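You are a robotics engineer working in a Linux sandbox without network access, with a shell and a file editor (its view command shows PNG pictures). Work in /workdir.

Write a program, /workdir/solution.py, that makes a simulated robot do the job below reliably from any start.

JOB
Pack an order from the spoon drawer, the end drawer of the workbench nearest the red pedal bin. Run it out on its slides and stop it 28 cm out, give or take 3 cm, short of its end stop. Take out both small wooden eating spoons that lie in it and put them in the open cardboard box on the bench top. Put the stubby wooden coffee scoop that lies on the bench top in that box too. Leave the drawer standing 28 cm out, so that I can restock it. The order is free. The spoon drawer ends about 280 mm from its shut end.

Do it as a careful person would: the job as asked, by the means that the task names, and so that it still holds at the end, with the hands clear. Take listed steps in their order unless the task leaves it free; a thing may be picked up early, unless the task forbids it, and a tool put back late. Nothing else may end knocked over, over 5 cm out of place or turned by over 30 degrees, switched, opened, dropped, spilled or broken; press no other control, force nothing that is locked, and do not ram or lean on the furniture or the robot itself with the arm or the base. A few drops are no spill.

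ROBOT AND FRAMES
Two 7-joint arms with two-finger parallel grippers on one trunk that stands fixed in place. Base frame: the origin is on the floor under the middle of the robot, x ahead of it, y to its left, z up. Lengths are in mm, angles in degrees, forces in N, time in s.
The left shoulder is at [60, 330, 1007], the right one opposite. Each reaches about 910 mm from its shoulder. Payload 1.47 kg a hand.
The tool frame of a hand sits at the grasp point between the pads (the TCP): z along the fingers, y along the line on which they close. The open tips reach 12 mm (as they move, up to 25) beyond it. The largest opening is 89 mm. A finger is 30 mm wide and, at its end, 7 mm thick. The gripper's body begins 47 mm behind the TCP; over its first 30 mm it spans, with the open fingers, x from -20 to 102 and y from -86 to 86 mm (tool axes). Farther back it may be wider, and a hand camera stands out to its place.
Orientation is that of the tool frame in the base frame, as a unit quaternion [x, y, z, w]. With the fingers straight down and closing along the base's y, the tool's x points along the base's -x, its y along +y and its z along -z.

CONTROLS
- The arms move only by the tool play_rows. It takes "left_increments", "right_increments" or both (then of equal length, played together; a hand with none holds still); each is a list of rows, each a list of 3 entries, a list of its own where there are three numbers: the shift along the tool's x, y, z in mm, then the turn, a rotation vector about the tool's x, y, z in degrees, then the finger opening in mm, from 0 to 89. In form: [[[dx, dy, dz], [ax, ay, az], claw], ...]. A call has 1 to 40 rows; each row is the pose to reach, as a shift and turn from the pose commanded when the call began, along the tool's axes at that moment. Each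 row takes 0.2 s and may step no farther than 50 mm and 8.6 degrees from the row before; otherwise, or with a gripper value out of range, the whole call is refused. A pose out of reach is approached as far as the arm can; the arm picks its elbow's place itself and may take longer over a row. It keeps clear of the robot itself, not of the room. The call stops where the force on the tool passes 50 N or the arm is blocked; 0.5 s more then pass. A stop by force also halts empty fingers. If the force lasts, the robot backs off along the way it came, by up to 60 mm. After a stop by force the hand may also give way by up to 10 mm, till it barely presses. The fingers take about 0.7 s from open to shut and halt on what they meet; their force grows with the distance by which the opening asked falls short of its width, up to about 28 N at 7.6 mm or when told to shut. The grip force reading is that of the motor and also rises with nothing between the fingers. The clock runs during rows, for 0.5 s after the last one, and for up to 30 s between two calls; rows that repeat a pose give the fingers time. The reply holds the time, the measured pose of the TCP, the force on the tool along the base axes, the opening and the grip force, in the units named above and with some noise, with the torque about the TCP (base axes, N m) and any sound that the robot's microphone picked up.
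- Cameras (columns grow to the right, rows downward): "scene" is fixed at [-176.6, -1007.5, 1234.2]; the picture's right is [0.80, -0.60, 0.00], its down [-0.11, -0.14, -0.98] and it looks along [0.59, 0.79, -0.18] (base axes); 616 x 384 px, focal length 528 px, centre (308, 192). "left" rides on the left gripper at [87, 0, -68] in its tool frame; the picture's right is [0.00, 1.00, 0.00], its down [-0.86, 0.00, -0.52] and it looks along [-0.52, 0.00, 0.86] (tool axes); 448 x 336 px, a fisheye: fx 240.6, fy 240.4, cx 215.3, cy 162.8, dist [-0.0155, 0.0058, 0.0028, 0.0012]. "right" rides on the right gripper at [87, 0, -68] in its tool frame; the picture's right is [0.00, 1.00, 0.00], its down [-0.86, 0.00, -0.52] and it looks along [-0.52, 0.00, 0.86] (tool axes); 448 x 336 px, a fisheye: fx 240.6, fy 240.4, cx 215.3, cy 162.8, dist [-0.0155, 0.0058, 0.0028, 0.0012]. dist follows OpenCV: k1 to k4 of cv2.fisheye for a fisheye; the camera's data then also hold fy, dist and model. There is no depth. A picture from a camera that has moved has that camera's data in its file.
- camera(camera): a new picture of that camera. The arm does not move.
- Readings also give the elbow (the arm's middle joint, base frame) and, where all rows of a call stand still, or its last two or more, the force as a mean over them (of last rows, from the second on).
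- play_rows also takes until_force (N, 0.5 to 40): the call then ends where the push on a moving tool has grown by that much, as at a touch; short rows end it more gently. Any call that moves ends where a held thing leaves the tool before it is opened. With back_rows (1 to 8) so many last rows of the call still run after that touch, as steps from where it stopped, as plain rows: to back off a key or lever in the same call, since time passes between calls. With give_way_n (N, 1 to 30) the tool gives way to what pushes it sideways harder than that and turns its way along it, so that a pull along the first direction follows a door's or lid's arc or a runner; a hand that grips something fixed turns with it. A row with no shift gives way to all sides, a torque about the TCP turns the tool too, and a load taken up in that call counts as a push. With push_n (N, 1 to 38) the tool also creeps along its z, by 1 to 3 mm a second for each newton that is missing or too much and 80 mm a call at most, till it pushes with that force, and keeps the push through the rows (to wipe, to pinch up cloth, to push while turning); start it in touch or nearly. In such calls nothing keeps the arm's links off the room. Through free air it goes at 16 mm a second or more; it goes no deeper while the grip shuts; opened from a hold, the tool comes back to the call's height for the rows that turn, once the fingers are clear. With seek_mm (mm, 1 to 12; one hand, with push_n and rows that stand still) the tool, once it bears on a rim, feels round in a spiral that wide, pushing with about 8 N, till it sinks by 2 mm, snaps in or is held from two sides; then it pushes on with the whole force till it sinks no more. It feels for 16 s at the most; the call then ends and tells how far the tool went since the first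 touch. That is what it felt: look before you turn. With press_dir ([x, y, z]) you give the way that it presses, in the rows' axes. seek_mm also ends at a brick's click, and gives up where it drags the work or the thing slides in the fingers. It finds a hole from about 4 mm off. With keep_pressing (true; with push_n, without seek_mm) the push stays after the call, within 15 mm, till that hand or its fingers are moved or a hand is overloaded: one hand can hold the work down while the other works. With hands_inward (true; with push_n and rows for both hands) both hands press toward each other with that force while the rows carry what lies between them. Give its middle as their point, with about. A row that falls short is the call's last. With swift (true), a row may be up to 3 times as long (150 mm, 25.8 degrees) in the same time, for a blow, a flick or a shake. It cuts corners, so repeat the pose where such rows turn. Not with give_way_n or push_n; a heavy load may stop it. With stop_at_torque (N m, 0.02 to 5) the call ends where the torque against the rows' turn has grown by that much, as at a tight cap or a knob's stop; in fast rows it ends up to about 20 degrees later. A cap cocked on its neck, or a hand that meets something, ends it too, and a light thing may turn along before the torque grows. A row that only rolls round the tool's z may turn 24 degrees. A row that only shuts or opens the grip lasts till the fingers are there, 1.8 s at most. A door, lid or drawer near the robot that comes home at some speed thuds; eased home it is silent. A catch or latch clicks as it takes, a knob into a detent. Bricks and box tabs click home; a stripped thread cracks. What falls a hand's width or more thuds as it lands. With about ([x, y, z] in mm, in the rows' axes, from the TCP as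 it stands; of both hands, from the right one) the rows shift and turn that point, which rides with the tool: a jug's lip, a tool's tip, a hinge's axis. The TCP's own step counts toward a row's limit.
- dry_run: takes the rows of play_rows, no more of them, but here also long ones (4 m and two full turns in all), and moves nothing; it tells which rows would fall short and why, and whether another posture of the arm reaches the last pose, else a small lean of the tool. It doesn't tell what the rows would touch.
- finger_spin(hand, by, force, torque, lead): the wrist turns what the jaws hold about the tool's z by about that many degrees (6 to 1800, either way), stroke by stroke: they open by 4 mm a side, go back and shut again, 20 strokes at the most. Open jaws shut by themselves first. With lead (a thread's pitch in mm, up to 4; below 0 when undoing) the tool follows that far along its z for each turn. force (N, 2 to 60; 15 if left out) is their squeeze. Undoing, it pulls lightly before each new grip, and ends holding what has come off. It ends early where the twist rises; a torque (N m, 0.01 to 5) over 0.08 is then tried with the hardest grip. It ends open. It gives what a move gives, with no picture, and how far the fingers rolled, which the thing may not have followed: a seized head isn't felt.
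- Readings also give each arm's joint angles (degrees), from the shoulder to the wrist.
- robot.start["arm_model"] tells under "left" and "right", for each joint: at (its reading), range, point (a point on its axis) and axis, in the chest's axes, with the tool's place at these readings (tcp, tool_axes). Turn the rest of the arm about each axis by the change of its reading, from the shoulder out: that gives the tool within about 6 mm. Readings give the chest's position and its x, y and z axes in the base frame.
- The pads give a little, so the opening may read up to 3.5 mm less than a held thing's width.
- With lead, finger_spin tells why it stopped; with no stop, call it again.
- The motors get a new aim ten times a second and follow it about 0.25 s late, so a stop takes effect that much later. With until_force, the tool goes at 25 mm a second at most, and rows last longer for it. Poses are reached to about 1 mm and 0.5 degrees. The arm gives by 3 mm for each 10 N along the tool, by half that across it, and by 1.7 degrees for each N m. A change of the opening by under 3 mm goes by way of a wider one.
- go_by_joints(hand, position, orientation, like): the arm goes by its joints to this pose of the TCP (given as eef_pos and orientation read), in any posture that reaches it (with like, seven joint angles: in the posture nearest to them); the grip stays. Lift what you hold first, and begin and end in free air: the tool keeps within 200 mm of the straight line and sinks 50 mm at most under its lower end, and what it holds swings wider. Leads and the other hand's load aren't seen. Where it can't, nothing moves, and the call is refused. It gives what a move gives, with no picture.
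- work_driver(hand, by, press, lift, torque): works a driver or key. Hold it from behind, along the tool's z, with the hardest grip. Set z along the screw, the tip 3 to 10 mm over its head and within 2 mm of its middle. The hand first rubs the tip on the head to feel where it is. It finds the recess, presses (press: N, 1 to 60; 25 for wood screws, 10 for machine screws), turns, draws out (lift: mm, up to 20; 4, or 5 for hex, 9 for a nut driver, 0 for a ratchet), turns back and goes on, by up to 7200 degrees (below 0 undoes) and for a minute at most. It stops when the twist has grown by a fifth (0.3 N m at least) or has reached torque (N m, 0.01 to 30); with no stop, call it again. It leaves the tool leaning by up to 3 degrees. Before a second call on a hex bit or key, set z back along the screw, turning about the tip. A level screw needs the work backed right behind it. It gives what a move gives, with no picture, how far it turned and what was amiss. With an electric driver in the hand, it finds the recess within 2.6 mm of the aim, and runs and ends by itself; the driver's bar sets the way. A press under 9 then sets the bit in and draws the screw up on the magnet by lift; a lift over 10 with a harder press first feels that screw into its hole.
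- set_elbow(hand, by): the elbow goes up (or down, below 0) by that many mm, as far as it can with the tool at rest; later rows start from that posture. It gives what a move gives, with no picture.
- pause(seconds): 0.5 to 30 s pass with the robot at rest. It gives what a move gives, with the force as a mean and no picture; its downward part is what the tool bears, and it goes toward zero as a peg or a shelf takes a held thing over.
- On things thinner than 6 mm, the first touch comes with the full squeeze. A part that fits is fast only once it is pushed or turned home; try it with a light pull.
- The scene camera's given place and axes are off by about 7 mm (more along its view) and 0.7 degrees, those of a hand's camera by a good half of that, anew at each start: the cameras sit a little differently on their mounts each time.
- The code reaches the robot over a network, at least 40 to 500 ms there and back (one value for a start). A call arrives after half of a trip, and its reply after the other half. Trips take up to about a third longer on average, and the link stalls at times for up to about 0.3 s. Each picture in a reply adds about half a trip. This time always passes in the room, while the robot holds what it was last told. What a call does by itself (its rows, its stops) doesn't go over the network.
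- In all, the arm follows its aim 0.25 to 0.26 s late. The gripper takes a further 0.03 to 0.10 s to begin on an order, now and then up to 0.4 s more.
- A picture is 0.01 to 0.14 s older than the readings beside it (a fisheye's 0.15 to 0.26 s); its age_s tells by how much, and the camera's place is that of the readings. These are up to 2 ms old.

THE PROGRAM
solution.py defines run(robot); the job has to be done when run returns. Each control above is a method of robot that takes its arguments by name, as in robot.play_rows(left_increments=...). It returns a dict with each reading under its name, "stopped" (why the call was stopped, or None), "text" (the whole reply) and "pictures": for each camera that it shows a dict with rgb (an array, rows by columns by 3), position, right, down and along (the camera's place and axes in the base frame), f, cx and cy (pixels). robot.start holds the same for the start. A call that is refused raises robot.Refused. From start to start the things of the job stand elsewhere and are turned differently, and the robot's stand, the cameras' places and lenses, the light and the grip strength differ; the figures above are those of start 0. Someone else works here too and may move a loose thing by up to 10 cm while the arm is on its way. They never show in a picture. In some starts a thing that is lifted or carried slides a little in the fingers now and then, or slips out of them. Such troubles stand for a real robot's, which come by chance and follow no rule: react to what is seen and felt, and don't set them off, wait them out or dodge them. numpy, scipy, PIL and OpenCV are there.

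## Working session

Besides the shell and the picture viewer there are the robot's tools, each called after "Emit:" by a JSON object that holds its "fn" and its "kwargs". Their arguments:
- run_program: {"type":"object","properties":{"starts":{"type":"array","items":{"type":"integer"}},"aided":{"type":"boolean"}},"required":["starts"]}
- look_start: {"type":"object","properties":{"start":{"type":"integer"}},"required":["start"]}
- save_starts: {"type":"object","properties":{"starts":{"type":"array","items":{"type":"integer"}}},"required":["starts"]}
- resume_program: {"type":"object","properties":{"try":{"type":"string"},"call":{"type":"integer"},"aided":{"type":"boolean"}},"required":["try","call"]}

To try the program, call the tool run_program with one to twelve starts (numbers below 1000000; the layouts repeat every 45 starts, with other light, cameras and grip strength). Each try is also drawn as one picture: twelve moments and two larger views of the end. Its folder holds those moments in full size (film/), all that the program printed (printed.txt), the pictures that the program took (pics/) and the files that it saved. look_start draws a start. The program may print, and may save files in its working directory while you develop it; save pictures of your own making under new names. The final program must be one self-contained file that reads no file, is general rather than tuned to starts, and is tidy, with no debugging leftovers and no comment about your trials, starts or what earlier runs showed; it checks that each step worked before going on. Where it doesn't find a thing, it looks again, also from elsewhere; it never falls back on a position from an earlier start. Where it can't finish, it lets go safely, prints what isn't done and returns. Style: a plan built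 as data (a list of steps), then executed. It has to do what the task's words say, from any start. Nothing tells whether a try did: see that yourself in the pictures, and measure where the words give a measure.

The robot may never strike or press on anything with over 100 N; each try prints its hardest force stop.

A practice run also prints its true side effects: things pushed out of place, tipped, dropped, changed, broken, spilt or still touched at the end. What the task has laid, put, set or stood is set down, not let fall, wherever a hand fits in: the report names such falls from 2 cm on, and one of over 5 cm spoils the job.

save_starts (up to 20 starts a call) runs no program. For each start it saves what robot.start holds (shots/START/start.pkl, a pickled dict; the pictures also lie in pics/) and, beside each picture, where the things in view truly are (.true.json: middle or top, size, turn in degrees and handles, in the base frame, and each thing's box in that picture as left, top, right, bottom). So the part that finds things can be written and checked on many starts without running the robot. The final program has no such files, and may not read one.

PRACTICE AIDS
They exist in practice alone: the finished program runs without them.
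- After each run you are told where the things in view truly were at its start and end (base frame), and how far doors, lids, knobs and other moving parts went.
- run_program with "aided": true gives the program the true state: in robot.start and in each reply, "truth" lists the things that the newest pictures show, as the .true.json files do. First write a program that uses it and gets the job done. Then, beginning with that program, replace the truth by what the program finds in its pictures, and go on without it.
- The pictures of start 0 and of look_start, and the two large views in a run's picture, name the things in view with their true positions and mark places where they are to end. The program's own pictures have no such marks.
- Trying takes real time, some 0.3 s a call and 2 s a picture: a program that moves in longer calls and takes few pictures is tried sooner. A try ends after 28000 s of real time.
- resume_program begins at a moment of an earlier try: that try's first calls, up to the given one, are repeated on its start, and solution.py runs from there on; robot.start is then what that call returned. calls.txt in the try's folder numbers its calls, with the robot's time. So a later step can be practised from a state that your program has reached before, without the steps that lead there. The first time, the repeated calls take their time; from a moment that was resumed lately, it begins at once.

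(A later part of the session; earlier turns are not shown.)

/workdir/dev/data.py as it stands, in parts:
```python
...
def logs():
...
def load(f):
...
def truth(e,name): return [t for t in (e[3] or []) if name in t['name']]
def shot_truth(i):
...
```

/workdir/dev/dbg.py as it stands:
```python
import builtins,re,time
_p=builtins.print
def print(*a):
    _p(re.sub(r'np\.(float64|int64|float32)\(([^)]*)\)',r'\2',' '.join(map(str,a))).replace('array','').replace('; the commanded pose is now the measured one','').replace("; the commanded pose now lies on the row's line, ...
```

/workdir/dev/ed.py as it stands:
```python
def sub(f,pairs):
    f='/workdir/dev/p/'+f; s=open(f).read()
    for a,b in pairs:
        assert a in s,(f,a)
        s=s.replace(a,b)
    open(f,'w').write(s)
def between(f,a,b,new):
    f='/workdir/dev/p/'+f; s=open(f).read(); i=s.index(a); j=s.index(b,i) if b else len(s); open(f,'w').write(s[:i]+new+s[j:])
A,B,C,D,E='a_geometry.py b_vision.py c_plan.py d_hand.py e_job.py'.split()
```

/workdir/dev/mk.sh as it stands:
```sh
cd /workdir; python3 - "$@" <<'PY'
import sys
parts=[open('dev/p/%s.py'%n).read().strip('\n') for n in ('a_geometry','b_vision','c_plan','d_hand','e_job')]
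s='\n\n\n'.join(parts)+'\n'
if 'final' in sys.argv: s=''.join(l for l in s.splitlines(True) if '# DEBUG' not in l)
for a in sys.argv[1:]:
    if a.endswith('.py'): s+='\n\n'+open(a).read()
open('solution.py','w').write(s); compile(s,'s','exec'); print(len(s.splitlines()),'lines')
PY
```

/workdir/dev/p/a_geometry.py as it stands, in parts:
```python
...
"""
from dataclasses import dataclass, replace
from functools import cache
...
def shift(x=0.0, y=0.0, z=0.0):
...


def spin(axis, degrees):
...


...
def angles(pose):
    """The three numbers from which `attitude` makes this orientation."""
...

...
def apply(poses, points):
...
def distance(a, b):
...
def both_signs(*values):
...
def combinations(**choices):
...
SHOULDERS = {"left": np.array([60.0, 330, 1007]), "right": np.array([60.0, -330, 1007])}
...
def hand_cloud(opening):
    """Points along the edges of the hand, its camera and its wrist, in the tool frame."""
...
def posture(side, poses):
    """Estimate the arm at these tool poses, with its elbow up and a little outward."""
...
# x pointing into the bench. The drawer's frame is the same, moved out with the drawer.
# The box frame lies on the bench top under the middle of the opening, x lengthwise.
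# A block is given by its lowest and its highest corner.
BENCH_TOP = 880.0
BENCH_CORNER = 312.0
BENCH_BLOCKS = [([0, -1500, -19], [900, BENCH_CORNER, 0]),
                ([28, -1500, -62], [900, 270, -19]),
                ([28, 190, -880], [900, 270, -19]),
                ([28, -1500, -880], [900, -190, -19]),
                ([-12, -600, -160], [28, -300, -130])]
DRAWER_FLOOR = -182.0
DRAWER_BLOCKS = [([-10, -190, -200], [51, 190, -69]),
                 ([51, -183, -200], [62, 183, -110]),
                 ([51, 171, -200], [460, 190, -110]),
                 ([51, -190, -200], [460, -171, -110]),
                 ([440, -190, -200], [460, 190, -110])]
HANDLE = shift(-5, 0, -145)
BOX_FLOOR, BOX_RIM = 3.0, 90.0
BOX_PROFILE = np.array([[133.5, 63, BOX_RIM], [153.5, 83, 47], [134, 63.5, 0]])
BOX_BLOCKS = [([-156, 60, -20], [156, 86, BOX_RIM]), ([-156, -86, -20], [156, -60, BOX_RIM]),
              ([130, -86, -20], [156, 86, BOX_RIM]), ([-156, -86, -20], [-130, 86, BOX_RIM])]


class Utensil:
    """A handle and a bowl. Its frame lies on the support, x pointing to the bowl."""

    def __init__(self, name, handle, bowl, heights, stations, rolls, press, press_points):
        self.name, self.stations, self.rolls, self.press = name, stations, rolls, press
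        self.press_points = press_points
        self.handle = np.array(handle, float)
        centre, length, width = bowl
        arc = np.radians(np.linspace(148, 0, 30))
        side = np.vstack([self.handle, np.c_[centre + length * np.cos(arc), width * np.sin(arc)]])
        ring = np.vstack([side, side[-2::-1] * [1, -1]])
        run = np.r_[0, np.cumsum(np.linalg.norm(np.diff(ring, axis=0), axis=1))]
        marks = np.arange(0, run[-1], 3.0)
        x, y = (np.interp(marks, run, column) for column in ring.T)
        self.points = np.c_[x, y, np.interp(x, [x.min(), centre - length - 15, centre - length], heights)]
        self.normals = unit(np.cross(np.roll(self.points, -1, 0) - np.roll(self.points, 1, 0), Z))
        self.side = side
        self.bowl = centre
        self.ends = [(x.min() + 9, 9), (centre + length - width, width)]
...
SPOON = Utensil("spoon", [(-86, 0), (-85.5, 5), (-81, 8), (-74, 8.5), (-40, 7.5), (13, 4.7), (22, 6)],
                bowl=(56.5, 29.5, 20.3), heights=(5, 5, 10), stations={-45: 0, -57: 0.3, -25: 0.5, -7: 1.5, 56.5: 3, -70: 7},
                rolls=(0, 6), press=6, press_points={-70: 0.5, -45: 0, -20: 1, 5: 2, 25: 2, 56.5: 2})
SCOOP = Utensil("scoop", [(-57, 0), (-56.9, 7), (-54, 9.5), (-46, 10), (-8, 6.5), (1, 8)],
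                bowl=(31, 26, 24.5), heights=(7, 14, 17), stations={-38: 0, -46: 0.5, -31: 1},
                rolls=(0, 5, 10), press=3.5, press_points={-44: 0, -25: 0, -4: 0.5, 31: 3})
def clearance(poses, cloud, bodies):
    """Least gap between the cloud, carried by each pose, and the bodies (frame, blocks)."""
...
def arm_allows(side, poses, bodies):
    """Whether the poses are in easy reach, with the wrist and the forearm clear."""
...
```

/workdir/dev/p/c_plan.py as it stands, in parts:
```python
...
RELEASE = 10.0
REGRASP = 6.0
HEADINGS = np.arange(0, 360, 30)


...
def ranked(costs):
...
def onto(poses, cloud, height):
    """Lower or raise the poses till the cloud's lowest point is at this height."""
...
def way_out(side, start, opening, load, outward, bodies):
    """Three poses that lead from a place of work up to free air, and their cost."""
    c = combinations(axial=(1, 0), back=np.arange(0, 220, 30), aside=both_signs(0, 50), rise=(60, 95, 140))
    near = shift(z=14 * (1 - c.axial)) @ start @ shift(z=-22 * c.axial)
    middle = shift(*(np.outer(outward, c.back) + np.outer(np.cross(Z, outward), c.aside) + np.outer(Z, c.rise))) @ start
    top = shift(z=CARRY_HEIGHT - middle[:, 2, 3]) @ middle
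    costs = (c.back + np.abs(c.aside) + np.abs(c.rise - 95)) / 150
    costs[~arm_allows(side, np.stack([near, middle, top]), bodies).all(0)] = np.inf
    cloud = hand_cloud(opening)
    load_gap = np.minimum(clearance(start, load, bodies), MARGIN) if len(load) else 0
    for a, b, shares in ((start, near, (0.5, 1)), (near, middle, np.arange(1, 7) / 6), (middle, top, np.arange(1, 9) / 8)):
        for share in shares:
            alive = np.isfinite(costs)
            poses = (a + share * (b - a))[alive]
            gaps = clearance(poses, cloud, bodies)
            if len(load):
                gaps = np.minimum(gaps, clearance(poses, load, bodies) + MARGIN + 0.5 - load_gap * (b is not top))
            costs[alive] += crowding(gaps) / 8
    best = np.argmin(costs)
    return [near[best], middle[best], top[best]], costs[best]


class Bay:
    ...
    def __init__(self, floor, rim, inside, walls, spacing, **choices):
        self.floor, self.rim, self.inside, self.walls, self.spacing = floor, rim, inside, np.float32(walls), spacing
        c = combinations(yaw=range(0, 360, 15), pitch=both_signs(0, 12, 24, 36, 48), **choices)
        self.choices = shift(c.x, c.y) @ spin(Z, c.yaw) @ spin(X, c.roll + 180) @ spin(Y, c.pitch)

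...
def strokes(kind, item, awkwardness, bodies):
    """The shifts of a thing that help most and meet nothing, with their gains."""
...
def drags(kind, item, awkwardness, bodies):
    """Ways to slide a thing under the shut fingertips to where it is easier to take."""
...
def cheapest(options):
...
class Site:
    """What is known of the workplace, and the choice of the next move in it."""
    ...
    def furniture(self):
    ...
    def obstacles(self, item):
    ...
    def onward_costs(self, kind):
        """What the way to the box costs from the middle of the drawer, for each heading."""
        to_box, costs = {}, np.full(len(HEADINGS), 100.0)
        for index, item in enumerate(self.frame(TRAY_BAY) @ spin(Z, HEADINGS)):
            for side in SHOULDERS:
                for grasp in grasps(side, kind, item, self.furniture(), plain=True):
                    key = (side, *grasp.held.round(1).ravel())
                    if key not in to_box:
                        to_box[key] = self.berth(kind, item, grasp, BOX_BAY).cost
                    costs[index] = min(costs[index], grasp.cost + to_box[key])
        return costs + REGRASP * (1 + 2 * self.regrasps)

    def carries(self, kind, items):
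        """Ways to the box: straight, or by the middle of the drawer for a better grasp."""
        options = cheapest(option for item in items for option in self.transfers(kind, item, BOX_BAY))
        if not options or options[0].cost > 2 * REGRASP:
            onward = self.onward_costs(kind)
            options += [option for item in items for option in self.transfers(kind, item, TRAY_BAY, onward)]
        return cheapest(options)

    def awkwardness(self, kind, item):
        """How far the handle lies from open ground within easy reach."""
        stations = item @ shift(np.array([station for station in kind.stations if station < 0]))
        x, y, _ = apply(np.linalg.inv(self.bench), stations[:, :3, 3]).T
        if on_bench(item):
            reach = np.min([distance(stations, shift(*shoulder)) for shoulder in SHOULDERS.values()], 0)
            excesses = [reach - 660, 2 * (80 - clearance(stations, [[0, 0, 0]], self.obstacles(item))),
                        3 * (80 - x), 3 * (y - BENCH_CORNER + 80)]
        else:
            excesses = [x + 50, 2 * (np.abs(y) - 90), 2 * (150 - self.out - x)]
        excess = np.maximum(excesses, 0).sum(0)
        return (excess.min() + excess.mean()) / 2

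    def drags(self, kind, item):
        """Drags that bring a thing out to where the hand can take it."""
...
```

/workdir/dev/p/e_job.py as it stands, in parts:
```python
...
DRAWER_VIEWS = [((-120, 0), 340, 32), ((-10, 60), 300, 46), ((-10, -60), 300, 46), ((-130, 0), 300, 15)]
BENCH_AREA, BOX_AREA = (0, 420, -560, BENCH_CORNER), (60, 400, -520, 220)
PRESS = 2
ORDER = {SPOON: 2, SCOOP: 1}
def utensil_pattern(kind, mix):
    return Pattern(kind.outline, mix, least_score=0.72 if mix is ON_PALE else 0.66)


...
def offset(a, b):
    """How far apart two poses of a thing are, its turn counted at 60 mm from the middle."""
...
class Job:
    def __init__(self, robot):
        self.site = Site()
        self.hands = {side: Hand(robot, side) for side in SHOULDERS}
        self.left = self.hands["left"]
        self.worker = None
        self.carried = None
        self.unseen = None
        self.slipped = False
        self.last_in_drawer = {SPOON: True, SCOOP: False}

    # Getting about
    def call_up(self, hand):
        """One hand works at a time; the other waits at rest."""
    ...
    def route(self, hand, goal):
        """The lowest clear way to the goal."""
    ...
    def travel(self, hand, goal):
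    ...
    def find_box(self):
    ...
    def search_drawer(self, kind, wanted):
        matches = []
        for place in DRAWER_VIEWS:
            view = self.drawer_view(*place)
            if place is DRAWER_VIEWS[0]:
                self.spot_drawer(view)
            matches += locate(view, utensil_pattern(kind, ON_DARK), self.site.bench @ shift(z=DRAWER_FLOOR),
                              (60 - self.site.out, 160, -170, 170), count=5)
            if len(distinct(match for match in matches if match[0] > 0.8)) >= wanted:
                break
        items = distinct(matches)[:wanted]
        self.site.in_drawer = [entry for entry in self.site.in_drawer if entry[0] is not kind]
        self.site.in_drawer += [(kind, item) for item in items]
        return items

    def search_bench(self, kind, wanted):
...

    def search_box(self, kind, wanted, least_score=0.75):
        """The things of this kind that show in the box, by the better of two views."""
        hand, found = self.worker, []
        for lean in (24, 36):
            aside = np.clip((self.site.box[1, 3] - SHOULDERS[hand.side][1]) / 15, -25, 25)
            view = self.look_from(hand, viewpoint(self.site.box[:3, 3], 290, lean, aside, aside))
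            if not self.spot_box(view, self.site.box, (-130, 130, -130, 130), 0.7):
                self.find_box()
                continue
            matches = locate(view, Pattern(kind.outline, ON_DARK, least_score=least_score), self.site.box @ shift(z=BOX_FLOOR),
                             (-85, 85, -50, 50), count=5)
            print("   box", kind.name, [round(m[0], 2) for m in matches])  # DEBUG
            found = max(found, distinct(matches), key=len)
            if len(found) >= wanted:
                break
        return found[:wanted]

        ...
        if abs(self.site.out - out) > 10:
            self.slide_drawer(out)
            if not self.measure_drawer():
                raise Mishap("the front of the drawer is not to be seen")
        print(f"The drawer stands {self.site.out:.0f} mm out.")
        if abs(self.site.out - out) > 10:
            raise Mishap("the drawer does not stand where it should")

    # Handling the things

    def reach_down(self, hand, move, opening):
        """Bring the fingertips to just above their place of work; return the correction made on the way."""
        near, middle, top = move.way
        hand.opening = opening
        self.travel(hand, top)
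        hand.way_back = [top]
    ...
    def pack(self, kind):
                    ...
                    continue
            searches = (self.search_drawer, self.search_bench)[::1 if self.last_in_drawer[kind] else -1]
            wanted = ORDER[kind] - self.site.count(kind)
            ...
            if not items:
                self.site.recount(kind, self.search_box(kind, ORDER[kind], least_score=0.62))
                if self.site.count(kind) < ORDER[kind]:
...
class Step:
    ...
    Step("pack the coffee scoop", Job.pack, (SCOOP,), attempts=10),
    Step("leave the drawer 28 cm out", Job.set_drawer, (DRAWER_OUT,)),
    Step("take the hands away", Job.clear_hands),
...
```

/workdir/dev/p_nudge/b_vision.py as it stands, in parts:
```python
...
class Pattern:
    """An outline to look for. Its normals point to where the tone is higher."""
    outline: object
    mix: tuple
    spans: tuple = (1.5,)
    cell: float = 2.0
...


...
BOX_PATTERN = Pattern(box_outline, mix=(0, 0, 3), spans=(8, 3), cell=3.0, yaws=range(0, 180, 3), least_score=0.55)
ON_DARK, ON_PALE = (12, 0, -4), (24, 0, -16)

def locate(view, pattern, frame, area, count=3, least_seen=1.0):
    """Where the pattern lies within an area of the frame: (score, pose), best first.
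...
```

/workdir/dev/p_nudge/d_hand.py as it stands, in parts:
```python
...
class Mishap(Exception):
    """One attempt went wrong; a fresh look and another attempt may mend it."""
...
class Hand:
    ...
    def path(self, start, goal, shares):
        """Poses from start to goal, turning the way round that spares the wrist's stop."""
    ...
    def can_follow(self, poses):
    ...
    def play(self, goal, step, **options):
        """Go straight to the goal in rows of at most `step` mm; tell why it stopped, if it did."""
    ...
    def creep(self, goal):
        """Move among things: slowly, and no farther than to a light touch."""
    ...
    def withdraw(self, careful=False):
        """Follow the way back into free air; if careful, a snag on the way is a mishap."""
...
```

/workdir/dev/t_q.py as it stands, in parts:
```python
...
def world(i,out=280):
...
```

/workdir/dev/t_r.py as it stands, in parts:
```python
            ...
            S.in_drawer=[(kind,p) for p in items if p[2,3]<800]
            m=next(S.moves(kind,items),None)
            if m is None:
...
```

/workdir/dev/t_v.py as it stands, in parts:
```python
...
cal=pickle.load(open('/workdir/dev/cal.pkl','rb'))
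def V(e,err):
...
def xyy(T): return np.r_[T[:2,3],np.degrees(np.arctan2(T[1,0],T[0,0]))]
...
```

```bash
cd /workdir; python3 - <<'E'
exec(open('/workdir/dev/ed.py').read())
sub(C,[('''    def awkwardness(self''','''    def handy_place(self, loose):
        """The nearest place toward the bench's edge at which a spoon goes gently into the box."""
        places, probe = [], copy(self)
        for pull in (0, 35, 55, 75, 100):
            probe.box = shift(*-pull * self.bench[:3, 0]) @ self.box
            corners = apply(probe.box, BOX_PROFILE[2] * [[1, 1, 0], [1, -1, 0], [-1, 1, 0], [-1, -1, 0]])
            near_edge = apply(np.linalg.inv(self.bench), corners)[:, 0].min() < 12
            if pull and (near_edge or any(clearance(item, kind.cloud, [(probe.box, BOX_BLOCKS)]) < -10 for kind, item in loose)):
                break
            places.append(SimpleNamespace(box=probe.box, cost=probe.onward_costs(SPOON).min() + (pull > 0) * 8 + pull / 20))
            if probe.onward_costs(SPOON).min() < 12:
                break
        return cheapest(places)[0].box

    def rim_grips(self, goal):
        """Pinches on the box's rim with which it can be slid to the goal, best first."""
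        c = combinations(wall=(0, 90, 180, 270), along=(-15, 0, 15), flip=(90, 270), pitch=both_signs(0, 15, 30, 42))
        outward = np.where(c.wall % 180, *BOX_PROFILE[0, 1::-1]) + 3
        poses = spin(Z, c.wall) @ shift(outward, c.along) @ spin(Z, c.flip) @ spin(Y, c.pitch) @ spin(X, 180)
        poses = onto(poses @ shift(z=-15), hand_cloud(RIM_OPENING), BOX_RIM - 24)
        options = []
        for side in SHOULDERS:
            stops = np.stack([box @ shift(z=height) @ poses for box in (self.box, goal) for height in (0, 50)])
            costs = (c.pitch / 30) ** 2 + np.abs(c.along) / 15 + 40 / np.maximum(posture(side, stops).spare.min(0), 1)
            costs[~arm_allows(side, stops, self.furniture()).all(0)] = np.inf
            options += [SimpleNamespace(side=side, pose=self.box @ poses[i], end=goal @ poses[i], cost=costs[i])
                        for i in ranked(costs)]
        return cheapest(options)

    def awkwardness(self'''),
("REGRASP = 6.0\n","REGRASP = 6.0\nRIM_OPENING = 44\n"),
("        return costs + REGRASP * (1 + 2 * self.regrasps)","        return costs"),
("onward = self.onward_costs(kind)","onward = self.onward_costs(kind) + REGRASP * (1 + 2 * self.regrasps)"),
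('''            places.append(SimpleNamespace(box=probe.box, cost=probe.onward_costs(SPOON).min() + (pull > 0) * 8 + pull / 20))
            if probe.onward_costs(SPOON).min() < 12:
''','''            cost = probe.onward_costs(SPOON).min()
            places.append(SimpleNamespace(box=probe.box, cost=cost + (pull > 0) * 8 + pull / 20))
            if cost < 10:
''')])
sub(A,[("from dataclasses","from copy import copy\nfrom dataclasses")])
E
cat > dev/t_w.py <<'E'
import sys
src=open('/workdir/dev/t_q.py').read().split("if __name__")[0]; exec(src)
for i in range(int(sys.argv[1]),45,2):
    bench,drawer,box,spoons,scoop=world(i); S=Site(); S.bench=bench; S.box=box; S.out=280; t0=time.time()
    g=S.handy_place([(SCOOP,scoop)]); d=distance(g,box)
    if d>1:
        r=S.rim_grips(g); c0=S.onward_costs(SPOON).min(); S.box=g
        print(i,'pull',round(d),'cost',round(c0),round(S.onward_costs(SPOON).min()),'scoopgap',round(float(clearance(scoop,SCOOP.cloud,[(g,BOX_BLOCKS)]))),len(r),r and (r[0].side,angles(r[0].pose).round(),(np.linalg.inv(box)@r[0].pose)[:3,3].round()),'t%.0f'%(time.time()-t0),flush=True)
    elif S.onward_costs(SPOON).min()>8: print(i,'stay',round(S.onward_costs(SPOON).min()))
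E
(python3 dev/t_w.py 0 & python3 dev/t_w.py 1; wait)
```

```text
0 pull 55 cost 41 2 scoopgap 79 12 ('left', array([30.,  1.,  1.]), array([-136.,   -8.,   92.])) t4
6 pull 35 cost 23 2 scoopgap 32 30 ('right', array([30.,  3.,  6.]), array([137.,  -8.,  92.])) t3
8 pull 35 cost 36 8 scoopgap 59 19 ('right', array([30., -4., -8.]), array([137.,  -8.,  92.])) t3
19 pull 35 cost 36 8 scoopgap -6 21 ('right', array([30., -5., -9.]), array([-136.,    8.,   92.])) t2
21 stay 41
23 pull 35 cost 27 2 scoopgap 100 16 ('right', array([30., -3., -6.]), array([137.,  -7.,  92.])) t3
20 pull 35 cost 36 8 scoopgap 88 21 ('right', array([30., -3., -6.]), array([136.,  -7.,  92.])) t3
27 pull 35 cost 27 8 scoopgap 100 26 ('right', array([30.,  5., 10.]), array([-137.,    8.,   92.])) t3
34 pull 75 cost 100 13 scoopgap 100 11 ('right', array([42.,  5.,  7.]), array([137., -10.,  92.])) t6
42 pull 35 cost 36 8 scoopgap 19 30 ('right', array([29.,  9., 17.]), array([136.,  -7.,  92.])) t3
44 pull 55 cost 27 2 scoopgap 100 12 ('right', array([29.,  6., 12.]), array([136.,   8.,  92.])) t3
```

```bash
cd /workdir; python3 - <<'E'
exec(open('/workdir/dev/ed.py').read())
sub(C,[("[:, 0].min() < 12","[:, 0].min() < -25"),("def handy_place(self, loose):","def handy_place(self, kind, loose):"),("at which a spoon goes gently","at which such a thing goes gently"),
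("any(clearance(item, kind.cloud, [(probe.box, BOX_BLOCKS)]) < -10 for kind, item in loose)","any(clearance(item, other.cloud, [(probe.box, BOX_BLOCKS)]) < -10 for other, item in loose)"),
("probe.onward_costs(SPOON)","probe.onward_costs(kind)"),("if cost < 10:","if cost < 12:")])
s=open('/workdir/dev/t_r.py').read().replace("            m=next(S.moves","""            g=S.handy_place(kind,[(SCOOP,scoop)]*(kind is SPOON))
            if distance(g,S.box)>1: txt+=' BOX%.0f/%d'%(distance(g,S.box),len(S.rim_grips(g))); S.box=box=g
            m=next(S.moves""");open('/workdir/dev/t_r.py','w').write(s)
E
cat > dev/t_w.py <<'E'
import sys
src=open('/workdir/dev/t_q.py').read().split("if __name__")[0]; exec(src)
bench,drawer,box,spoons,scoop=world(35,304); S=Site(); S.bench=bench; S.box=box; S.out=304
item=spoons[0]; b=S.obstacles(item); aw=lambda p:S.awkwardness(SPOON,p)
print([(s[:2,3].round(),round(g)) for s,g in strokes(SPOON,item,aw,b)])
o=cheapest(drags(SPOON,item,aw,b)); print(len(o))
for x in o[::6][:14]: print(x.side,x.station,angles(x.pose).round(),round(x.cost,1),(x.end-x.pose)[:2,3].round(),[round(way_out(x.side,p,0,[],-X,b)[1],1) for p in (x.pose,x.end)])
E
python3 dev/t_w.py | sed 's/np.float64//g'; (python3 dev/t_r.py "[34,19,21,0]" &  python3 dev/t_r.py "[42,6,44,8]"; wait)
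```

```text
[(array([-80.,   0.]), 72), (array([-69.,  40.]), 61), (array([-69., -40.]), 61), (array([-55.,   0.]), 50), (array([-48.,  27.]), 42), (array([-48., -28.]), 42), (array([-30.,   0.]), 27), (array([-26.,  15.]), 23)]
210
left -45 [  50.   18. -105.] -17.4 [-80.   0.] [(inf), (0.2)]
left 56.5 [  53.    0. -120.] -16.5 [-80.   0.] [(inf), (0.2)]
left -70 [  53.    0. -120.] -16.5 [-80.   0.] [(inf), (0.2)]
right 5 [55. 20. 60.] -15.5 [-80.   0.] [(inf), (0.2)]
left 25 [  53.    0. -120.] -15.2 [-80.   0.] [(inf), (0.2)]
right -45 [  50.   18. -105.] -13.8 [-69.  40.] [(inf), (inf)]
right -45 [ 53.   0. 120.] -13.4 [-69.  40.] [(inf), (0.2)]
right -20 [  50.   18. -105.] -12.9 [-69.  40.] [(inf), (inf)]
right -70 [  53.    0. -120.] -12.9 [-69.  40.] [(inf), (inf)]
left -20 [ 53.   0. 120.] -12.4 [-69.  40.] [(inf), (inf)]
left 5 [ 55. -20. -60.] -11.9 [-69. -40.] [(inf), (0.2)]
right 5 [  50.   18. -105.] -11.9 [-69.  40.] [(inf), (inf)]
right 25 [  53.    0. -120.] -11.6 [-69.  40.] [(inf), (inf)]
left -45 [ 50. -18. 105.] -9.9 [-55.   0.] [(inf), (inf)]
42  BOX35/30 l s-45 c6 f14 | drag-l12/-45 l s-45 c9 f14 | stage-l s-46 r s-38 c1 f8 | t16
34  BOX100/11 drag-r46/56 stage-r s56 r s-57 c3 f8 | PULL drag-l53/-45 stage-l s-45 r s-45 c4 f6 | l s-38 c7 f9 | t34
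6  BOX35/30 stage-l s-25 r s-45 c2 f6 | stage-l s-25 r s-45 c5 f6 | stage-l s-38 r s-38 c1 f8 | t20
19  BOX35/21 r s-57 c13 f16 | drag-r46/-45 r s-45 c12 f13 | drag-l24/-4 l s-38 c8 f12 | t10
44  BOX55/12 r s-57 c2 f8 | drag-l53/-45 stage-l s-45 r s-57 c5 f8 | r s-38 c3 f5 | t14
8  BOX35/19 r s-57 c7 f12 | stage-l s-45 r s-45 c9 f14 | stage-l s-38 l s-38 c4 f10 | t13
21  BOX35/21 stage-l s-25 l s-57 c9 f16 | drag-r46/25 stage-r s-7 l s-57 c10 f16 | stage-l s-38 r s-31 c2 f9 | t21
0  BOX55/12 l s-57 c3 f8 | l s-57 c8 f12 | l s-31 c8 f17 | t10
```

```bash
cd /workdir; python3 - <<'E'
exec(open('/workdir/dev/ed.py').read())
sub(C,[('''    c = combinations(axial=(1, 0), back=np.arange(0, 220, 30), aside=both_signs(0, 50), rise=(60, 95, 140))
    near = shift(z=14 * (1 - c.axial)) @ start @ shift(z=-22 * c.axial)
''','''    first_steps = np.array([-22 * start[:3, 2], 14 * Z] + [40 * outward + 6 * Z] * (opening == 0))
    c = combinations(first=range(len(first_steps)), back=np.arange(0, 220, 30), aside=both_signs(0, 50), rise=(60, 95, 140))
    near = shift(*first_steps[c.first].T) @ start
'''),("np.abs(c.rise - 95)) / 150","np.abs(c.rise - 95)) / 150 + c.first // 2")])
sub(E,[('''    # Handling the things
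''','''    # The box

    def slide_box(self, goal):
        """Slide the box over the bench, holding it by its rim."""
        for grip in self.site.rim_grips(goal)[:8]:
            hand, above = self.hands[grip.side], shift(z=50) @ grip.pose
            self.call_up(hand)
            if hand.can_follow([*self.route(hand, above), grip.pose, grip.end]):
                break
        else:
            raise Mishap("the rim of the box is out of reach")
        before, hand.opening = self.site.box, RIM_OPENING
        self.travel(hand, above)
        hand.way_back = [above]
        hand.creep(grip.pose)
        try:
            hand.grip(0)
            print("   rim", hand.width, hand.reading[hand.side + "_ft_force"], hand.reading[hand.side + "_grip_force"])  # DEBUG
            if hand.width > 1:
                hand.play(grip.end, 6, until_force=12)
                print("   slid", hand.reading["stopped"], distance(hand.pose, grip.end), hand.reading[hand.side + "_ft_force"])  # DEBUG
        finally:
            hand.grip(RIM_OPENING)
        hand.way_back = [shift(z=50) @ hand.pose]
        hand.withdraw()
        self.find_box()
        self.box_shift = self.site.box @ np.linalg.inv(before) @ self.box_shift
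        print("   box at", np.round((self.site.box - goal)[:2, 3], 1), round(offset(self.site.box, goal)))  # DEBUG
        if offset(self.site.box, goal) > 20:
            raise Mishap("the box did not follow the hand")

    def fetch_box(self, kind):
        """Draw the box nearer if the hands cannot get low enough into it where it stands."""
        if self.site.handy_place(kind, []) is not self.site.box:
            loose = [(other, item) for other in ORDER if other is SCOOP or not self.last_in_drawer[other]
                     for item in self.search_bench(other, 1)]
            place = self.site.handy_place(kind, loose)
            if place is not self.site.box:
                self.slide_box(place)

    def return_box(self):
        if offset(np.linalg.inv(self.box_shift) @ self.site.box, self.site.box) > 15:
            self.find_box()
            self.slide_box(np.linalg.inv(self.box_shift) @ self.site.box)

    # Handling the things
'''),("        self.slipped = False\n","        self.slipped = False\n        self.box_shift = np.eye(4)\n"),
('''            searches = (self''','''            self.fetch_box(kind)
            searches = (self'''),
('''    Step("leave the drawer''','''    Step("leave the box where it stood", Job.return_box),
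    Step("leave the drawer''')])
sub(C,[("            probe.box = shift(*-pull * self.bench[:3, 0]) @ self.box\n","            probe.box = shift(*-pull * self.bench[:3, 0]) @ self.box if pull else self.box\n")])
sub(B,[("    mix: tuple\n","    mix: tuple\n")])
E
python3 dev/t_r.py "[35]"; cat > dev/t_x.py <<'E'
import sys; sys.path.insert(0,'/workdir/dev')
exec(open('/workdir/dev/t_u.py').read().split("if __name__=='__main__':\n  B=")[0])
def ev(tag,idx,name,kind,z,mix,area):
    pos=[];neg=[]
    for i,f in data.logs().items():
        L=data.load(f); e=[e for e in L if e[0]==tag][idx]; hd=data.shot_truth(i)['spoon drawer']['handles'][0]; B=shift(hd[0]+5,hd[1],z)
        out=locate(V(e,cal[i,'left']),Pattern(kind.outline,mix,least_score=0),B,area,count=6); used=set()
        for t in data.truth(e,name):
            m=[s for s,p in out if np.hypot(*(p[:2,3]-t['centre'][:2]))<12 and abs((xyy(p)[2]-t['yaw']+180)%360-180)<10]
            pos.append(max(m,default=0)); used|={k for k,(s,p) in enumerate(out) if np.hypot(*(p[:2,3]-t['centre'][:2]))<12 and abs((xyy(p)[2]-t['yaw']+180)%360-180)<20}
        neg.append(max([o[0] for k,o in enumerate(out) if k not in used]+[0]))
    print(name,mix,'pos',np.sort(pos)[:7].round(2),'med',np.median(pos).round(2),'neg',np.sort(neg)[::-1][:6].round(2),flush=True)
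if sys.argv[1]=='0':
    for mix in ((12,0,-4),(16,0,-4),(24,0,-16),(22,0,-10),(32,0,-16)): ev('drawer',0,'eating',SPOON,698,mix,(-220,160,-170,170))
else:
    for mix in ((24,0,-16),(16,0,-4),(22,0,-10),(32,0,-26)): ev('survey',0,'coffee scoop',SCOOP,880,mix,(0,420,-560,312))
E
(python3 dev/t_x.py 0 & python3 dev/t_x.py 1; wait)
```

```text
eating (12, 0, -4) pos [0.   0.49 0.56 0.56 0.6  0.61 0.64] med 0.91 neg [0.6  0.59 0.54 0.53 0.53 0.53]
coffee scoop (24, 0, -16) pos [0.77 0.81 0.81 0.82 0.82 0.83 0.83] med 0.89 neg [0.78 0.76 0.76 0.74 0.74 0.74]
eating (16, 0, -4) pos [0.   0.54 0.58 0.58 0.63 0.66 0.67] med 0.97 neg [0.65 0.63 0.58 0.58 0.58 0.58]
eating (24, 0, -16) pos [0.   0.   0.   0.   0.   0.43 0.53] med 0.8 neg [0.64 0.61 0.57 0.57 0.57 0.56]
eating (22, 0, -10) pos [0.   0.53 0.57 0.58 0.64 0.64 0.67] med 0.97 neg [0.68 0.66 0.61 0.61 0.6  0.6 ]
coffee scoop (16, 0, -4) pos [0.   0.   0.   0.   0.63 0.67 0.69] med 0.77 neg [0.74 0.71 0.7  0.69 0.69 0.69]
eating (32, 0, -16) pos [0.   0.56 0.58 0.6  0.65 0.66 0.68] med 0.99 neg [0.72 0.7  0.66 0.65 0.64 0.64]
coffee scoop (22, 0, -10) pos [0.72 0.75 0.77 0.77 0.78 0.79 0.8 ] med 0.86 neg [0.77 0.75 0.75 0.73 0.73 0.72]
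coffee scoop (32, 0, -26) pos [0.88 0.88 0.89 0.9  0.9  0.91 0.91] med 0.93 neg [0.81 0.8  0.79 0.79 0.79 0.78]Traceback (most recent call last):
  File "/workdir/dev/t_r.py", line 12, in <module>
    m=next(S.moves(kind,items),None)
  File "<string>", line 572, in moves
  File "<string>", line 510, in carries
  File "<string>", line 423, in cheapest
  File "<string>", line 510, in <genexpr>
  File "<string>", line 488, in transfers
  File "<string>", line 284, in way_out
TypeError: can't multiply sequence by non-int of type 'numpy.bool'
```

```bash
cd /workdir; sed -i 's/\[40 \* outward + 6 \* Z\] \* (opening == 0)/[40 * outward + 6 * Z] * int(opening == 0)/' dev/p/c_plan.py; cat > dev/t_y.py <<'E'
import sys; sys.path.insert(0,'/workdir/dev')
exec(open('/workdir/dev/t_u.py').read().split("if __name__=='__main__':\n  B=")[0])
kind=[SCOOP,SPOON][int(sys.argv[1])]
for mix in ((24,0,-16),(32,0,-26)):
    neg=[]
    for i,f in data.logs().items():
        L=data.load(f); e=[e for e in L if e[0]=='survey'][0]; hd=data.shot_truth(i)['spoon drawer']['handles'][0]; B=shift(hd[0]+5,hd[1],880)
        t=data.truth(e,'coffee scoop')[0]
        out=locate(V(e,cal[i,'left']),Pattern(kind.outline,mix,least_score=0),B,(0,420,-560,312),count=12)
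        o=[(round(s,2),i,(np.linalg.inv(B)@p)[:2,3].round().tolist()) for s,p in out if np.hypot(*(p[:2,3]-t['centre'][:2]))>(70 if kind is SCOOP else -1)]
        neg.append(max(o))
    print(kind.name,mix,str(sorted(neg)[::-1][:6]).replace('np.float64','').replace('np.float32',''),flush=True)
E
(python3 dev/t_y.py 0 & python3 dev/t_y.py 1; wait); python3 dev/t_r.py "[35]"
```

```text
scoop (24, 0, -16) [((0.78), 31, [411.0, -218.0]), ((0.76), 21, [411.0, -219.0]), ((0.76), 17, [414.0, -222.0]), ((0.74), 34, [-8.0, 304.0]), ((0.74), 30, [412.0, -219.0]), ((0.74), 25, [414.0, -220.0])]
spoon (24, 0, -16) [((0.67), 43, [410.0, 120.0]), ((0.65), 12, [411.0, -198.0]), ((0.65), 5, [411.0, 126.0]), ((0.63), 37, [231.0, 231.0]), ((0.63), 16, [415.0, 122.0]), ((0.62), 41, [411.0, 120.0])]
scoop (32, 0, -26) [((0.83), 34, [-9.0, 299.0]), ((0.81), 31, [411.0, -218.0]), ((0.8), 28, [-7.0, 312.0]), ((0.79), 21, [411.0, -219.0]), ((0.79), 20, [-9.0, 313.0]), ((0.78), 23, [-9.0, 315.0])]
spoon (32, 0, -26) [((0.73), 43, [410.0, 121.0]), ((0.71), 34, [-3.0, 314.0]), ((0.71), 16, [406.0, 121.0]), ((0.7), 37, [230.0, 229.0]), ((0.69), 41, [407.0, 121.0]), ((0.69), 22, [407.0, 121.0])]
35  drag-r46/-45 stage-l s-45 r s-57 c3 f8 | PULL drag-l53/-45 stage-l s-45 r s-57 c5 f8 | l s-38 c9 f17 | t15
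```

```bash
cd /workdir; python3 - <<'E'
exec(open('/workdir/dev/ed.py').read())
sub(B,[("ON_DARK, ON_PALE = (12, 0, -4), (24, 0, -16)","ON_DARK, ON_PALE = (22, 0, -10), (32, 0, -26)")])
sub(E,[("(0, 420, -560, BENCH_CORNER), (60","(15, 330, -560, BENCH_CORNER - 20), (60"),("least_score=0.72 if mix is ON_PALE else 0.66","least_score=0.78 if mix is ON_PALE else 0.68"),("if match[0] > 0.8))","if match[0] > 0.84))"),("least_score=0.75):","least_score=0.8):"),("least_score=0.62))","least_score=0.68))")])
E
sh dev/mk.sh dev/dbg.py
```

```text
1458 lines
```

Emit:
{"fn": "run_program", "kwargs": {"starts": [79,80,84,45]}}

```text
start 79: the program ran to its end; ended at 1303 s after 601 calls; force stops 0; side effects: none; picture: runs/031_start79/film.png
truly, at the start (base frame, mm): spoon drawer middle [866.0, 48.0, 723.0], slid to 0.0 (shut 0.0, open 330.0); order box middle [843.0, -112.0, 925.0], turned -83.0 degrees; finished coffee scoop middle [846.0, 276.0, 890.0], turned -72.0 degrees
truly, at the end (base frame, mm): spoon drawer middle [585.0, 48.0, 723.0], slid to 280.5 (shut 0.0, open 330.0); order box middle [845.0, -110.0, 925.0], turned -84.0 degrees; finished coffee scoop middle [553.0, 52.0, 708.0], turned -107.0 degrees
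truly, parts that move: spoon drawer slides from 0 (shut) to 330 (open) mm: 0 at the start, 0 to 306.4 on the way, 280.5 at the end; scoop drawer slides from 0 (shut) to 330 (open) mm: 0 at the start, 0 to 0 on the way, 0 at the end
, -22, ([ 46., 0., -150.]), False)
 close [(0.79, 5.2)]
 touch 7.2 [0.3, 0.5, 0.6]
 dragged None [-0.3 -0.4 -1.5] [-0.1, 0.6, 0.3]
 spoon [([ -37., 26., -182.])] ('left', 'carry', 12, ([ 4., -14., -74.]), (-57.0, False, 1, ([ 6., -10., -60.])))
 close [(0.99, 0.7)]
 floor True -0.5
 width 16.9 16.0
pack both spoons, attempt 7: the left hand did not arrive (stopped in row 11 (left hand): the held thing left the tool)
 box spoon [1.0]
 box spoon [1.0]
 spoon [([-114., 13., -182.])] ('right', 'carry', 4, ([ 20., -22., -48.]), (-45.0, True, 6, ([ 12., 24., 127.])))
 close [(0.99, 1.7)]
 floor True 0.1
 width 15.8 15.3
pack both spoons, attempt 8: the right hand did not arrive (stopped in row 10 (right hand): the held thing left the tool)
 box spoon [1.0]
 box spoon [1.0]
 spoon [([-124., 59., -182.])] ('right', 'carry', 9, ([10., 12., 28.]), (-57.0, True, 7, ([ 12., 24., 127.])))
 close [(0.9, 1.5)]
 floor True -0.6
 width 16.7 16.0
pack both spoons, attempt 9: the right hand did not arrive (stopped in row 8 (right hand): the held thing left the tool)
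 box spoon [1.0]
 box spoon [1.0]
 spoon [([-171., 39., -182.])] ('left', 'carry', 12, ([-13., -8., 30.]), (-25.0, False, 2, ([ 0., -12., 90.])))
 close [(0.97, 1.9)]
 floor True -0.6
 width 14.7 13.4
pack both spoons, attempt 10: the left hand did not arrive (stopped in row 3 (left hand): the held thing left the tool)
 box spoon [1.0]
 box spoon [1.0]
 spoon [([-169., 32., -182.])] ('left', 'carry', 13, ([ -24., -18., -144.]), (-25.0, False, 3, ([ 0., -24., -90.])))
 close [(0.86, 1.2)]
 floor True 0.1
 width 14.8 13.4
pack both spoons, attempt 11: the left hand did not arrive (stopped in row 11 (left hand): the held thing left the tool)
 box spoon [1.0]
 box spoon [1.0]
 spoon [([-109., -18., -182.])] ('right', 'carry', 5, ([ 6., 29., 78.]), (-45.0, True, 6, ([ 12., 24., 127.])))
 close [(0.82, 2.2)]
 floor True 0.1
 width 15.4 15.3
 entry [(0.85, ([6.6, 1.7]), 7)] 0.57
 laid True 3.9 6 15.4
 box spoon [1.0, 1.0, 1.0]
 scoop [([172., 227., 0.])] ('left', 'carry', 13, ([ 17., -36., -71.]), (-38, False, 0, ([ -9., -35., -105.])))
 close [(0.95, 9.0)]
 floor True 0.3
 width 18.6 18.5
 laid True 1.2 0 18.6
 scoop [([-142., 4., -182.])] None
pack the coffee scoop, attempt 1: the hands cannot get at the scoop
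 rim 18.1 [0.1, 0.2, 0.1] 27.7
 slid None 0.5284071036132606 [-1.9, -0.7, 2.4]
 box at [3.5 2. ] 6
 slid 280.6 None [-3.1, -0.2, 0.4] [ 45. 0. -90.]
The drawer stands 281 mm out.
Not done: pack the coffee scoop

start 80: the program ran to its end; ended at 1560 s after 738 calls; force stops 0; side effects: none; picture: runs/031_start80/film.png
truly, at the start (base frame, mm): spoon drawer middle [866.0, -2.0, 723.0], slid to 0.0 (shut 0.0, open 330.0); order box middle [832.0, -53.0, 925.0], turned 0.0 degrees; finished coffee scoop middle [759.0, 128.0, 890.0], turned 44.0 degrees
truly, at the end (base frame, mm): spoon drawer middle [583.0, -2.0, 723.0], slid to 283.0 (shut 0.0, open 330.0); order box middle [832.0, -53.0, 925.0], turned 0.0 degrees
truly, parts that move: spoon drawer slides from 0 (shut) to 330 (open) mm: 0 at the start, 0 to 321.4 on the way, 283 at the end; scoop drawer slides from 0 (shut) to 330 (open) mm: 0 at the start, 0 to 0 on the way, 0 at the end
 the held thing left the tool)
 spoon [([ 20., -140., -182.])] ('right', 'drag', -39, ([ 18., -31., -165.]), False)
 touch 8.2 [1.4, -0.6, 0.1]
 dragged None [-0.3 -0.5 -9.1] [-1.2, -0.5, 2.6]
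 spoon [([ 16., -132., -182.])] ('left', 'drag', -33, ([24., -0., 75.]), False)
 close [(1.0, 0.8)]
 touch 7.9 [-0.3, -0.3, 0.7]
 dragged None [-0.4 0. -8.6] [-1.4, 0.1, 3.3]
 spoon [([ 7., -117., -182.])] ('left', 'drag', -21, ([ 12., 0., -105.]), False)
 close [(0.99, 0.7)]
 touch 8.2 [-0.3, 0.7, 0.3]
 dragged None [-0.2 0.1 -7.2] [-0.1, 0.1, -0.4]
 spoon [([ -11., -109., -182.])] ('left', 'carry', 17, ([ 0., -6., -176.]), (-57.0, False, 1, ([ -6., -10., -120.])))
 close [(0.94, 1.5)]
 floor True -1.2
 width 16.0 16.0
 laid False -0.3 1 14.8
 spoon [([-114., 3., -182.])] ('right', 'carry', 2, ([13., 27., 63.]), (-45.0, True, 6, ([ 23., 14., -33.])))
 close [(0.99, 1.6)]
 floor True 0.3
 width 15.5 15.3
pack both spoons, attempt 7: the right hand did not arrive (stopped in row 21 (right hand): the held thing left the tool)
 spoon [([ -65., 6., -182.])] ('right', 'carry', 2, ([ 25., -17., -35.]), (-45.0, True, 6, ([ 23., 14., -33.])))
 close [(0.99, 0.9)]
 floor True 0.0
 width 15.7 15.3
 entry [(0.61, ([-3.7, 8.1]), 11)] 0.55
 laid False 0.8 6 15.7
 box spoon [0.82]
 box spoon [0.8, 0.71]
pack both spoons, attempt 8: a spoon is nowhere to be seen
 scoop [([ 87., 129., 0.])] ('left', 'carry', 9, ([ -3., -18., -132.]), (-46, True, 17, ([ 41., -24., -30.])))
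 close []
pack the coffee scoop, attempt 1: the scoop is not where it was seen
 scoop [([ 87., 129., 0.])] ('left', 'carry', 11, ([ 4., -3., 47.]), (-38, False, 0, ([ 0., 0., 90.])))
 close [(0.9, 8.1)]
 floor True -1.5
 width 19.3 18.5
 laid True 115.5 0 0.0
pack the coffee scoop, attempt 2: the scoop did not come down (stopped in row 2 (left hand): the held thing left the tool)
 box scoop []
 box scoop []
 scoop [([-118., -17., -182.])] ('right', 'carry', 3, ([ 0., 15., 89.]), (-38, True, 10, ([26., -8., 48.])))
 close [(0.99, 1.7)]
 floor True -0.5
 width 21.2 18.5
pack the coffee scoop, attempt 3: the right hand did not arrive (stopped in row 3 (right hand): the held thing left the tool)
 scoop [([-119., -31., -182.])] ('right', 'carry', 4, ([-0., 30., 90.]), (-31, True, 8, ([33., 1., 50.])))
 close [(1.0, 1.7)]
 floor True 0.2
 width 18.0 17.2
 entry [(0.93, ([-4.3, -0.8]), 5)] 0.72
 laid True 14.6 8 18.0
 slid 282.3 None [-2.9, 0.0, 4.1] [ 45. 0. -90.]
The drawer stands 283 mm out.
Not done: pack both spoons

start 84: the program ran to its end; ended at 808 s after 334 calls; force stops 0; side effects: none; picture: runs/031_start84/film.png
truly, at the start (base frame, mm): spoon drawer middle [766.0, -2.0, 723.0], slid to 0.0 (shut 0.0, open 330.0); order box middle [674.0, -165.0, 925.0], turned 95.0 degrees; finished coffee scoop middle [764.0, 97.0, 890.0], turned -162.0 degrees
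truly, at the end (base frame, mm): spoon drawer middle [484.0, -2.0, 723.0], slid to 281.3 (shut 0.0, open 330.0); finished eating spoon middle [684.0, -141.0, 901.0], turned -70.0 degrees; order box middle [674.0, -165.0, 925.0], turned 95.0 degrees; finished eating spoon middle [677.0, -166.0, 892.0], turned -113.0 degrees; finished coffee scoop middle [657.0, -91.0, 907.0], turned 134.0 degrees
truly, parts that move: spoon drawer slides from 0 (shut) to 330 (open) mm: 0 at the start, 0 to 281.3 on the way, 281.3 at the end; scoop drawer slides from 0 (shut) to 330 (open) mm: 0 at the start, 0 to 0 on the way, 0 at the end
wer stands 278 mm out.
 spoon [([ -95., -39., -182.]), ([ 33., 147., -182.])] ('left', 'carry', 2, ([ 12., -9., -38.]), (-57.0, True, 8, ([ 16., -21., -117.])))
 close [(0.99, 0.9)]
 floor True -0.3
 width 16.7 16.0
 entry [(0.92, ([0.1, 1.1]), 1)] 0.52
 laid False -0.3 8 16.7
 box spoon [1.0]
 spoon [([ 33., 147., -182.])] ('left', 'drag', -45, ([ 35., 30., 165.]), False)
 close [(0.92, 3.0)]
 touch 9.3 [-0.2, 0.8, 0.2]
 dragged None [ 0.2 -0.2 -9.5] [-1.7, 0.5, 3.8]
 spoon [([ 31., 141., -182.])] ('left', 'drag', -43, ([ 34., 12., -60.]), False)
 close [(0.99, 1.3)]
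 touch 7.4 [-0.9, -0.1, -0.5]
 dragged None [ 0.3 0.3 -8.4] [0.6, -0.1, 0.6]
 spoon [([ 27., 132., -182.])] ('left', 'drag', -36, ([ 24., -0., -75.]), False)
 close [(1.0, 0.7)]
 touch 7.5 [-0.6, 0.4, 0.0]
 dragged None [ 0.2 -0.3 -8.2] [-0.4, 0.7, 0.8]
 spoon [([ 22., 124., -182.])] ('left', 'drag', -30, ([ 24., -0., -60.]), False)
 close [(0.98, 0.8)]
 touch 8.3 [-0.8, -0.5, 1.2]
 dragged None [ 0.6 0.7 -8.6] [0.2, 0.5, 1.4]
 spoon [([ 13., 119., -182.])] ('left', 'drag', -25, ([ 24., 0., -90.]), False)
 close [(0.98, 0.6)]
 touch 8.1 [-1.4, -0.2, 1.1]
 dragged None [ 0.1 -0.5 -6.8] [1.0, -0.5, 0.9]
 spoon [([ 0., 110., -182.])] ('left', 'drag', -18, ([12., -0., 75.]), False)
 close [(0.97, 0.3)]
 touch 8.2 [-0.4, 0.3, 0.7]
 dragged None [-0.4 0.2 -4.9] [0.5, -0.2, 0.3]
 spoon [([ -7., 105., -182.])] ('right', 'carry', 14, ([ 1., 6., 173.]), (-57.0, True, 16, ([ -2., -12., -99.])))
 close [(0.9, 2.6)]
 floor True 1.5
 width 0.0 16.0
pack both spoons, attempt 1: the fingers missed the spoon
 spoon [([ -6., 113., -182.])] ('left', 'drag', -19, ([ 12., 0., -105.]), False)
 close [(0.97, 0.8)]
 touch 8.2 [0.6, -0.8, 1.0]
 dragged None [ 0.2 0.1 -6.7] [0.0, 0.4, 0.0]
 spoon [([ -6., 112., -182.])] ('right', 'drag', -19, ([ 12., 0., 105.]), False)
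 close [(0.96, 1.6)]
 touch 7.9 [0.0, -1.0, 0.4]
 dragged None [ 0.2 -0.2 -5.3] [-1.3, -0.7, 0.1]
 spoon [([ -13., 102., -182.])] ('right', 'carry', 12, ([ 16., 4., 173.]), (-45.0, True, 14, ([ 0., 0., 111.])))
 close [(0.89, 3.8)]
 floor True -0.9
 width 15.0 15.3
 entry [(0.87, ([2.3, 1. ]), 3)] 0.67
 laid False -0.8 14 15.0
 box spoon [0.98, 0.9]
 scoop [([195., 100., 0.])] ('left', 'carry', 7, ([17., -5., 17.]), (-31, True, 5, ([ 23., -10., -42.])))
 close [(0.94, 2.4)]
 floor True -1.0
 width 17.6 17.2
 entry [(0.73, ([-3. , 24.2]), 26)] 0.67
 box moved 1.0
 laid True 10.2 5 17.6
 box scoop [0.99]
The drawer stands 280 mm out.
The order is packed.

start 45: the program ran to its end; ended at 366 s after 175 calls; force stops 0; side effects: none; picture: runs/031_start45/film.png
truly, at the start (base frame, mm): spoon drawer middle [816.0, 48.0, 723.0], slid to 0.0 (shut 0.0, open 330.0); order box middle [811.0, 3.0, 925.0], turned -89.0 degrees; finished coffee scoop middle [819.0, 283.0, 890.0], turned 141.0 degrees
truly, at the end (base frame, mm): spoon drawer middle [537.0, 48.0, 723.0], slid to 278.9 (shut 0.0, open 330.0); order box middle [813.0, 0.0, 925.0], turned -88.0 degrees
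truly, parts that move: spoon drawer slides from 0 (shut) to 330 (open) mm: 0 at the start, 0 to 278.9 on the way, 278.9 at the end; scoop drawer slides from 0 (shut) to 330 (open) mm: 0 at the start, 0 to 0 on the way, 0 at the end
 slid 278.8 None [3.8, -0.3, -0.3] [ 45. 0. -89.]
The drawer stands 279 mm out.
 rim 14.5 [0.0, -0.1, 0.6] 27.9
 slid None 1.70189666422254 [0.8, 0.3, 3.4]
 box at [-0. -4.4] 5
 spoon [([ -8., 93., -182.]), ([ -27., -51., -182.])] ('left', 'carry', 3, ([12., 9., 35.]), (-57.0, True, 8, ([ 15., -22., -121.])))
 close [(1.0, 0.9)]
 floor True -0.4
 width 16.9 16.0
 entry [(0.93, ([8.9, 0.5]), 9)] 0.49
 laid False -1.3 8 16.9
 dry left [1, 3, 1] left hand would fall short: row 1 (row 1: the arm is stretched; short by 20.0 mm and 0.0 degrees; another posture of the arm reaches the last pose)
 box spoon [1.0]
 spoon [([ -9., 92., -182.])] ('right', 'carry', 8, ([39., 6., 9.]), (-57.0, True, 12, ([ 12., 37., 128.])))
 close [(0.99, 2.6)]
 floor True 0.6
 width 16.8 16.0
 entry [(0.92, ([2.2, 0.5]), 3)] 0.51
 laid False -0.9 12 16.4
 box spoon [1.0, 0.92]
 scoop [([199., 233., 0.])] ('left', 'carry', 8, ([ 24., -18., -37.]), (-31, True, 17, ([ 23., -11., -45.])))
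 close [(1.0, 1.8)]
 floor True 0.1
 width 18.5 17.2
 entry [(0.87, ([2. , 1.3]), 2)] 0.64
 laid True 11.4 17 18.5
 dry left [1, 1, 1] left hand would fall short: row 1 (row 1: the arm is stretched; short by 10.0 mm and 0.0 degrees; another posture of the arm reaches the last pose)
 box scoop [0.91]
 rim 15.2 [-0.6, 0.1, 1.3] 28.1
 slid None 0.9998345498437263 [-1.5, 0.2, 3.8]
 box at [ 2.5 -4.3] 5
The drawer stands 279 mm out.
The order is packed.
```

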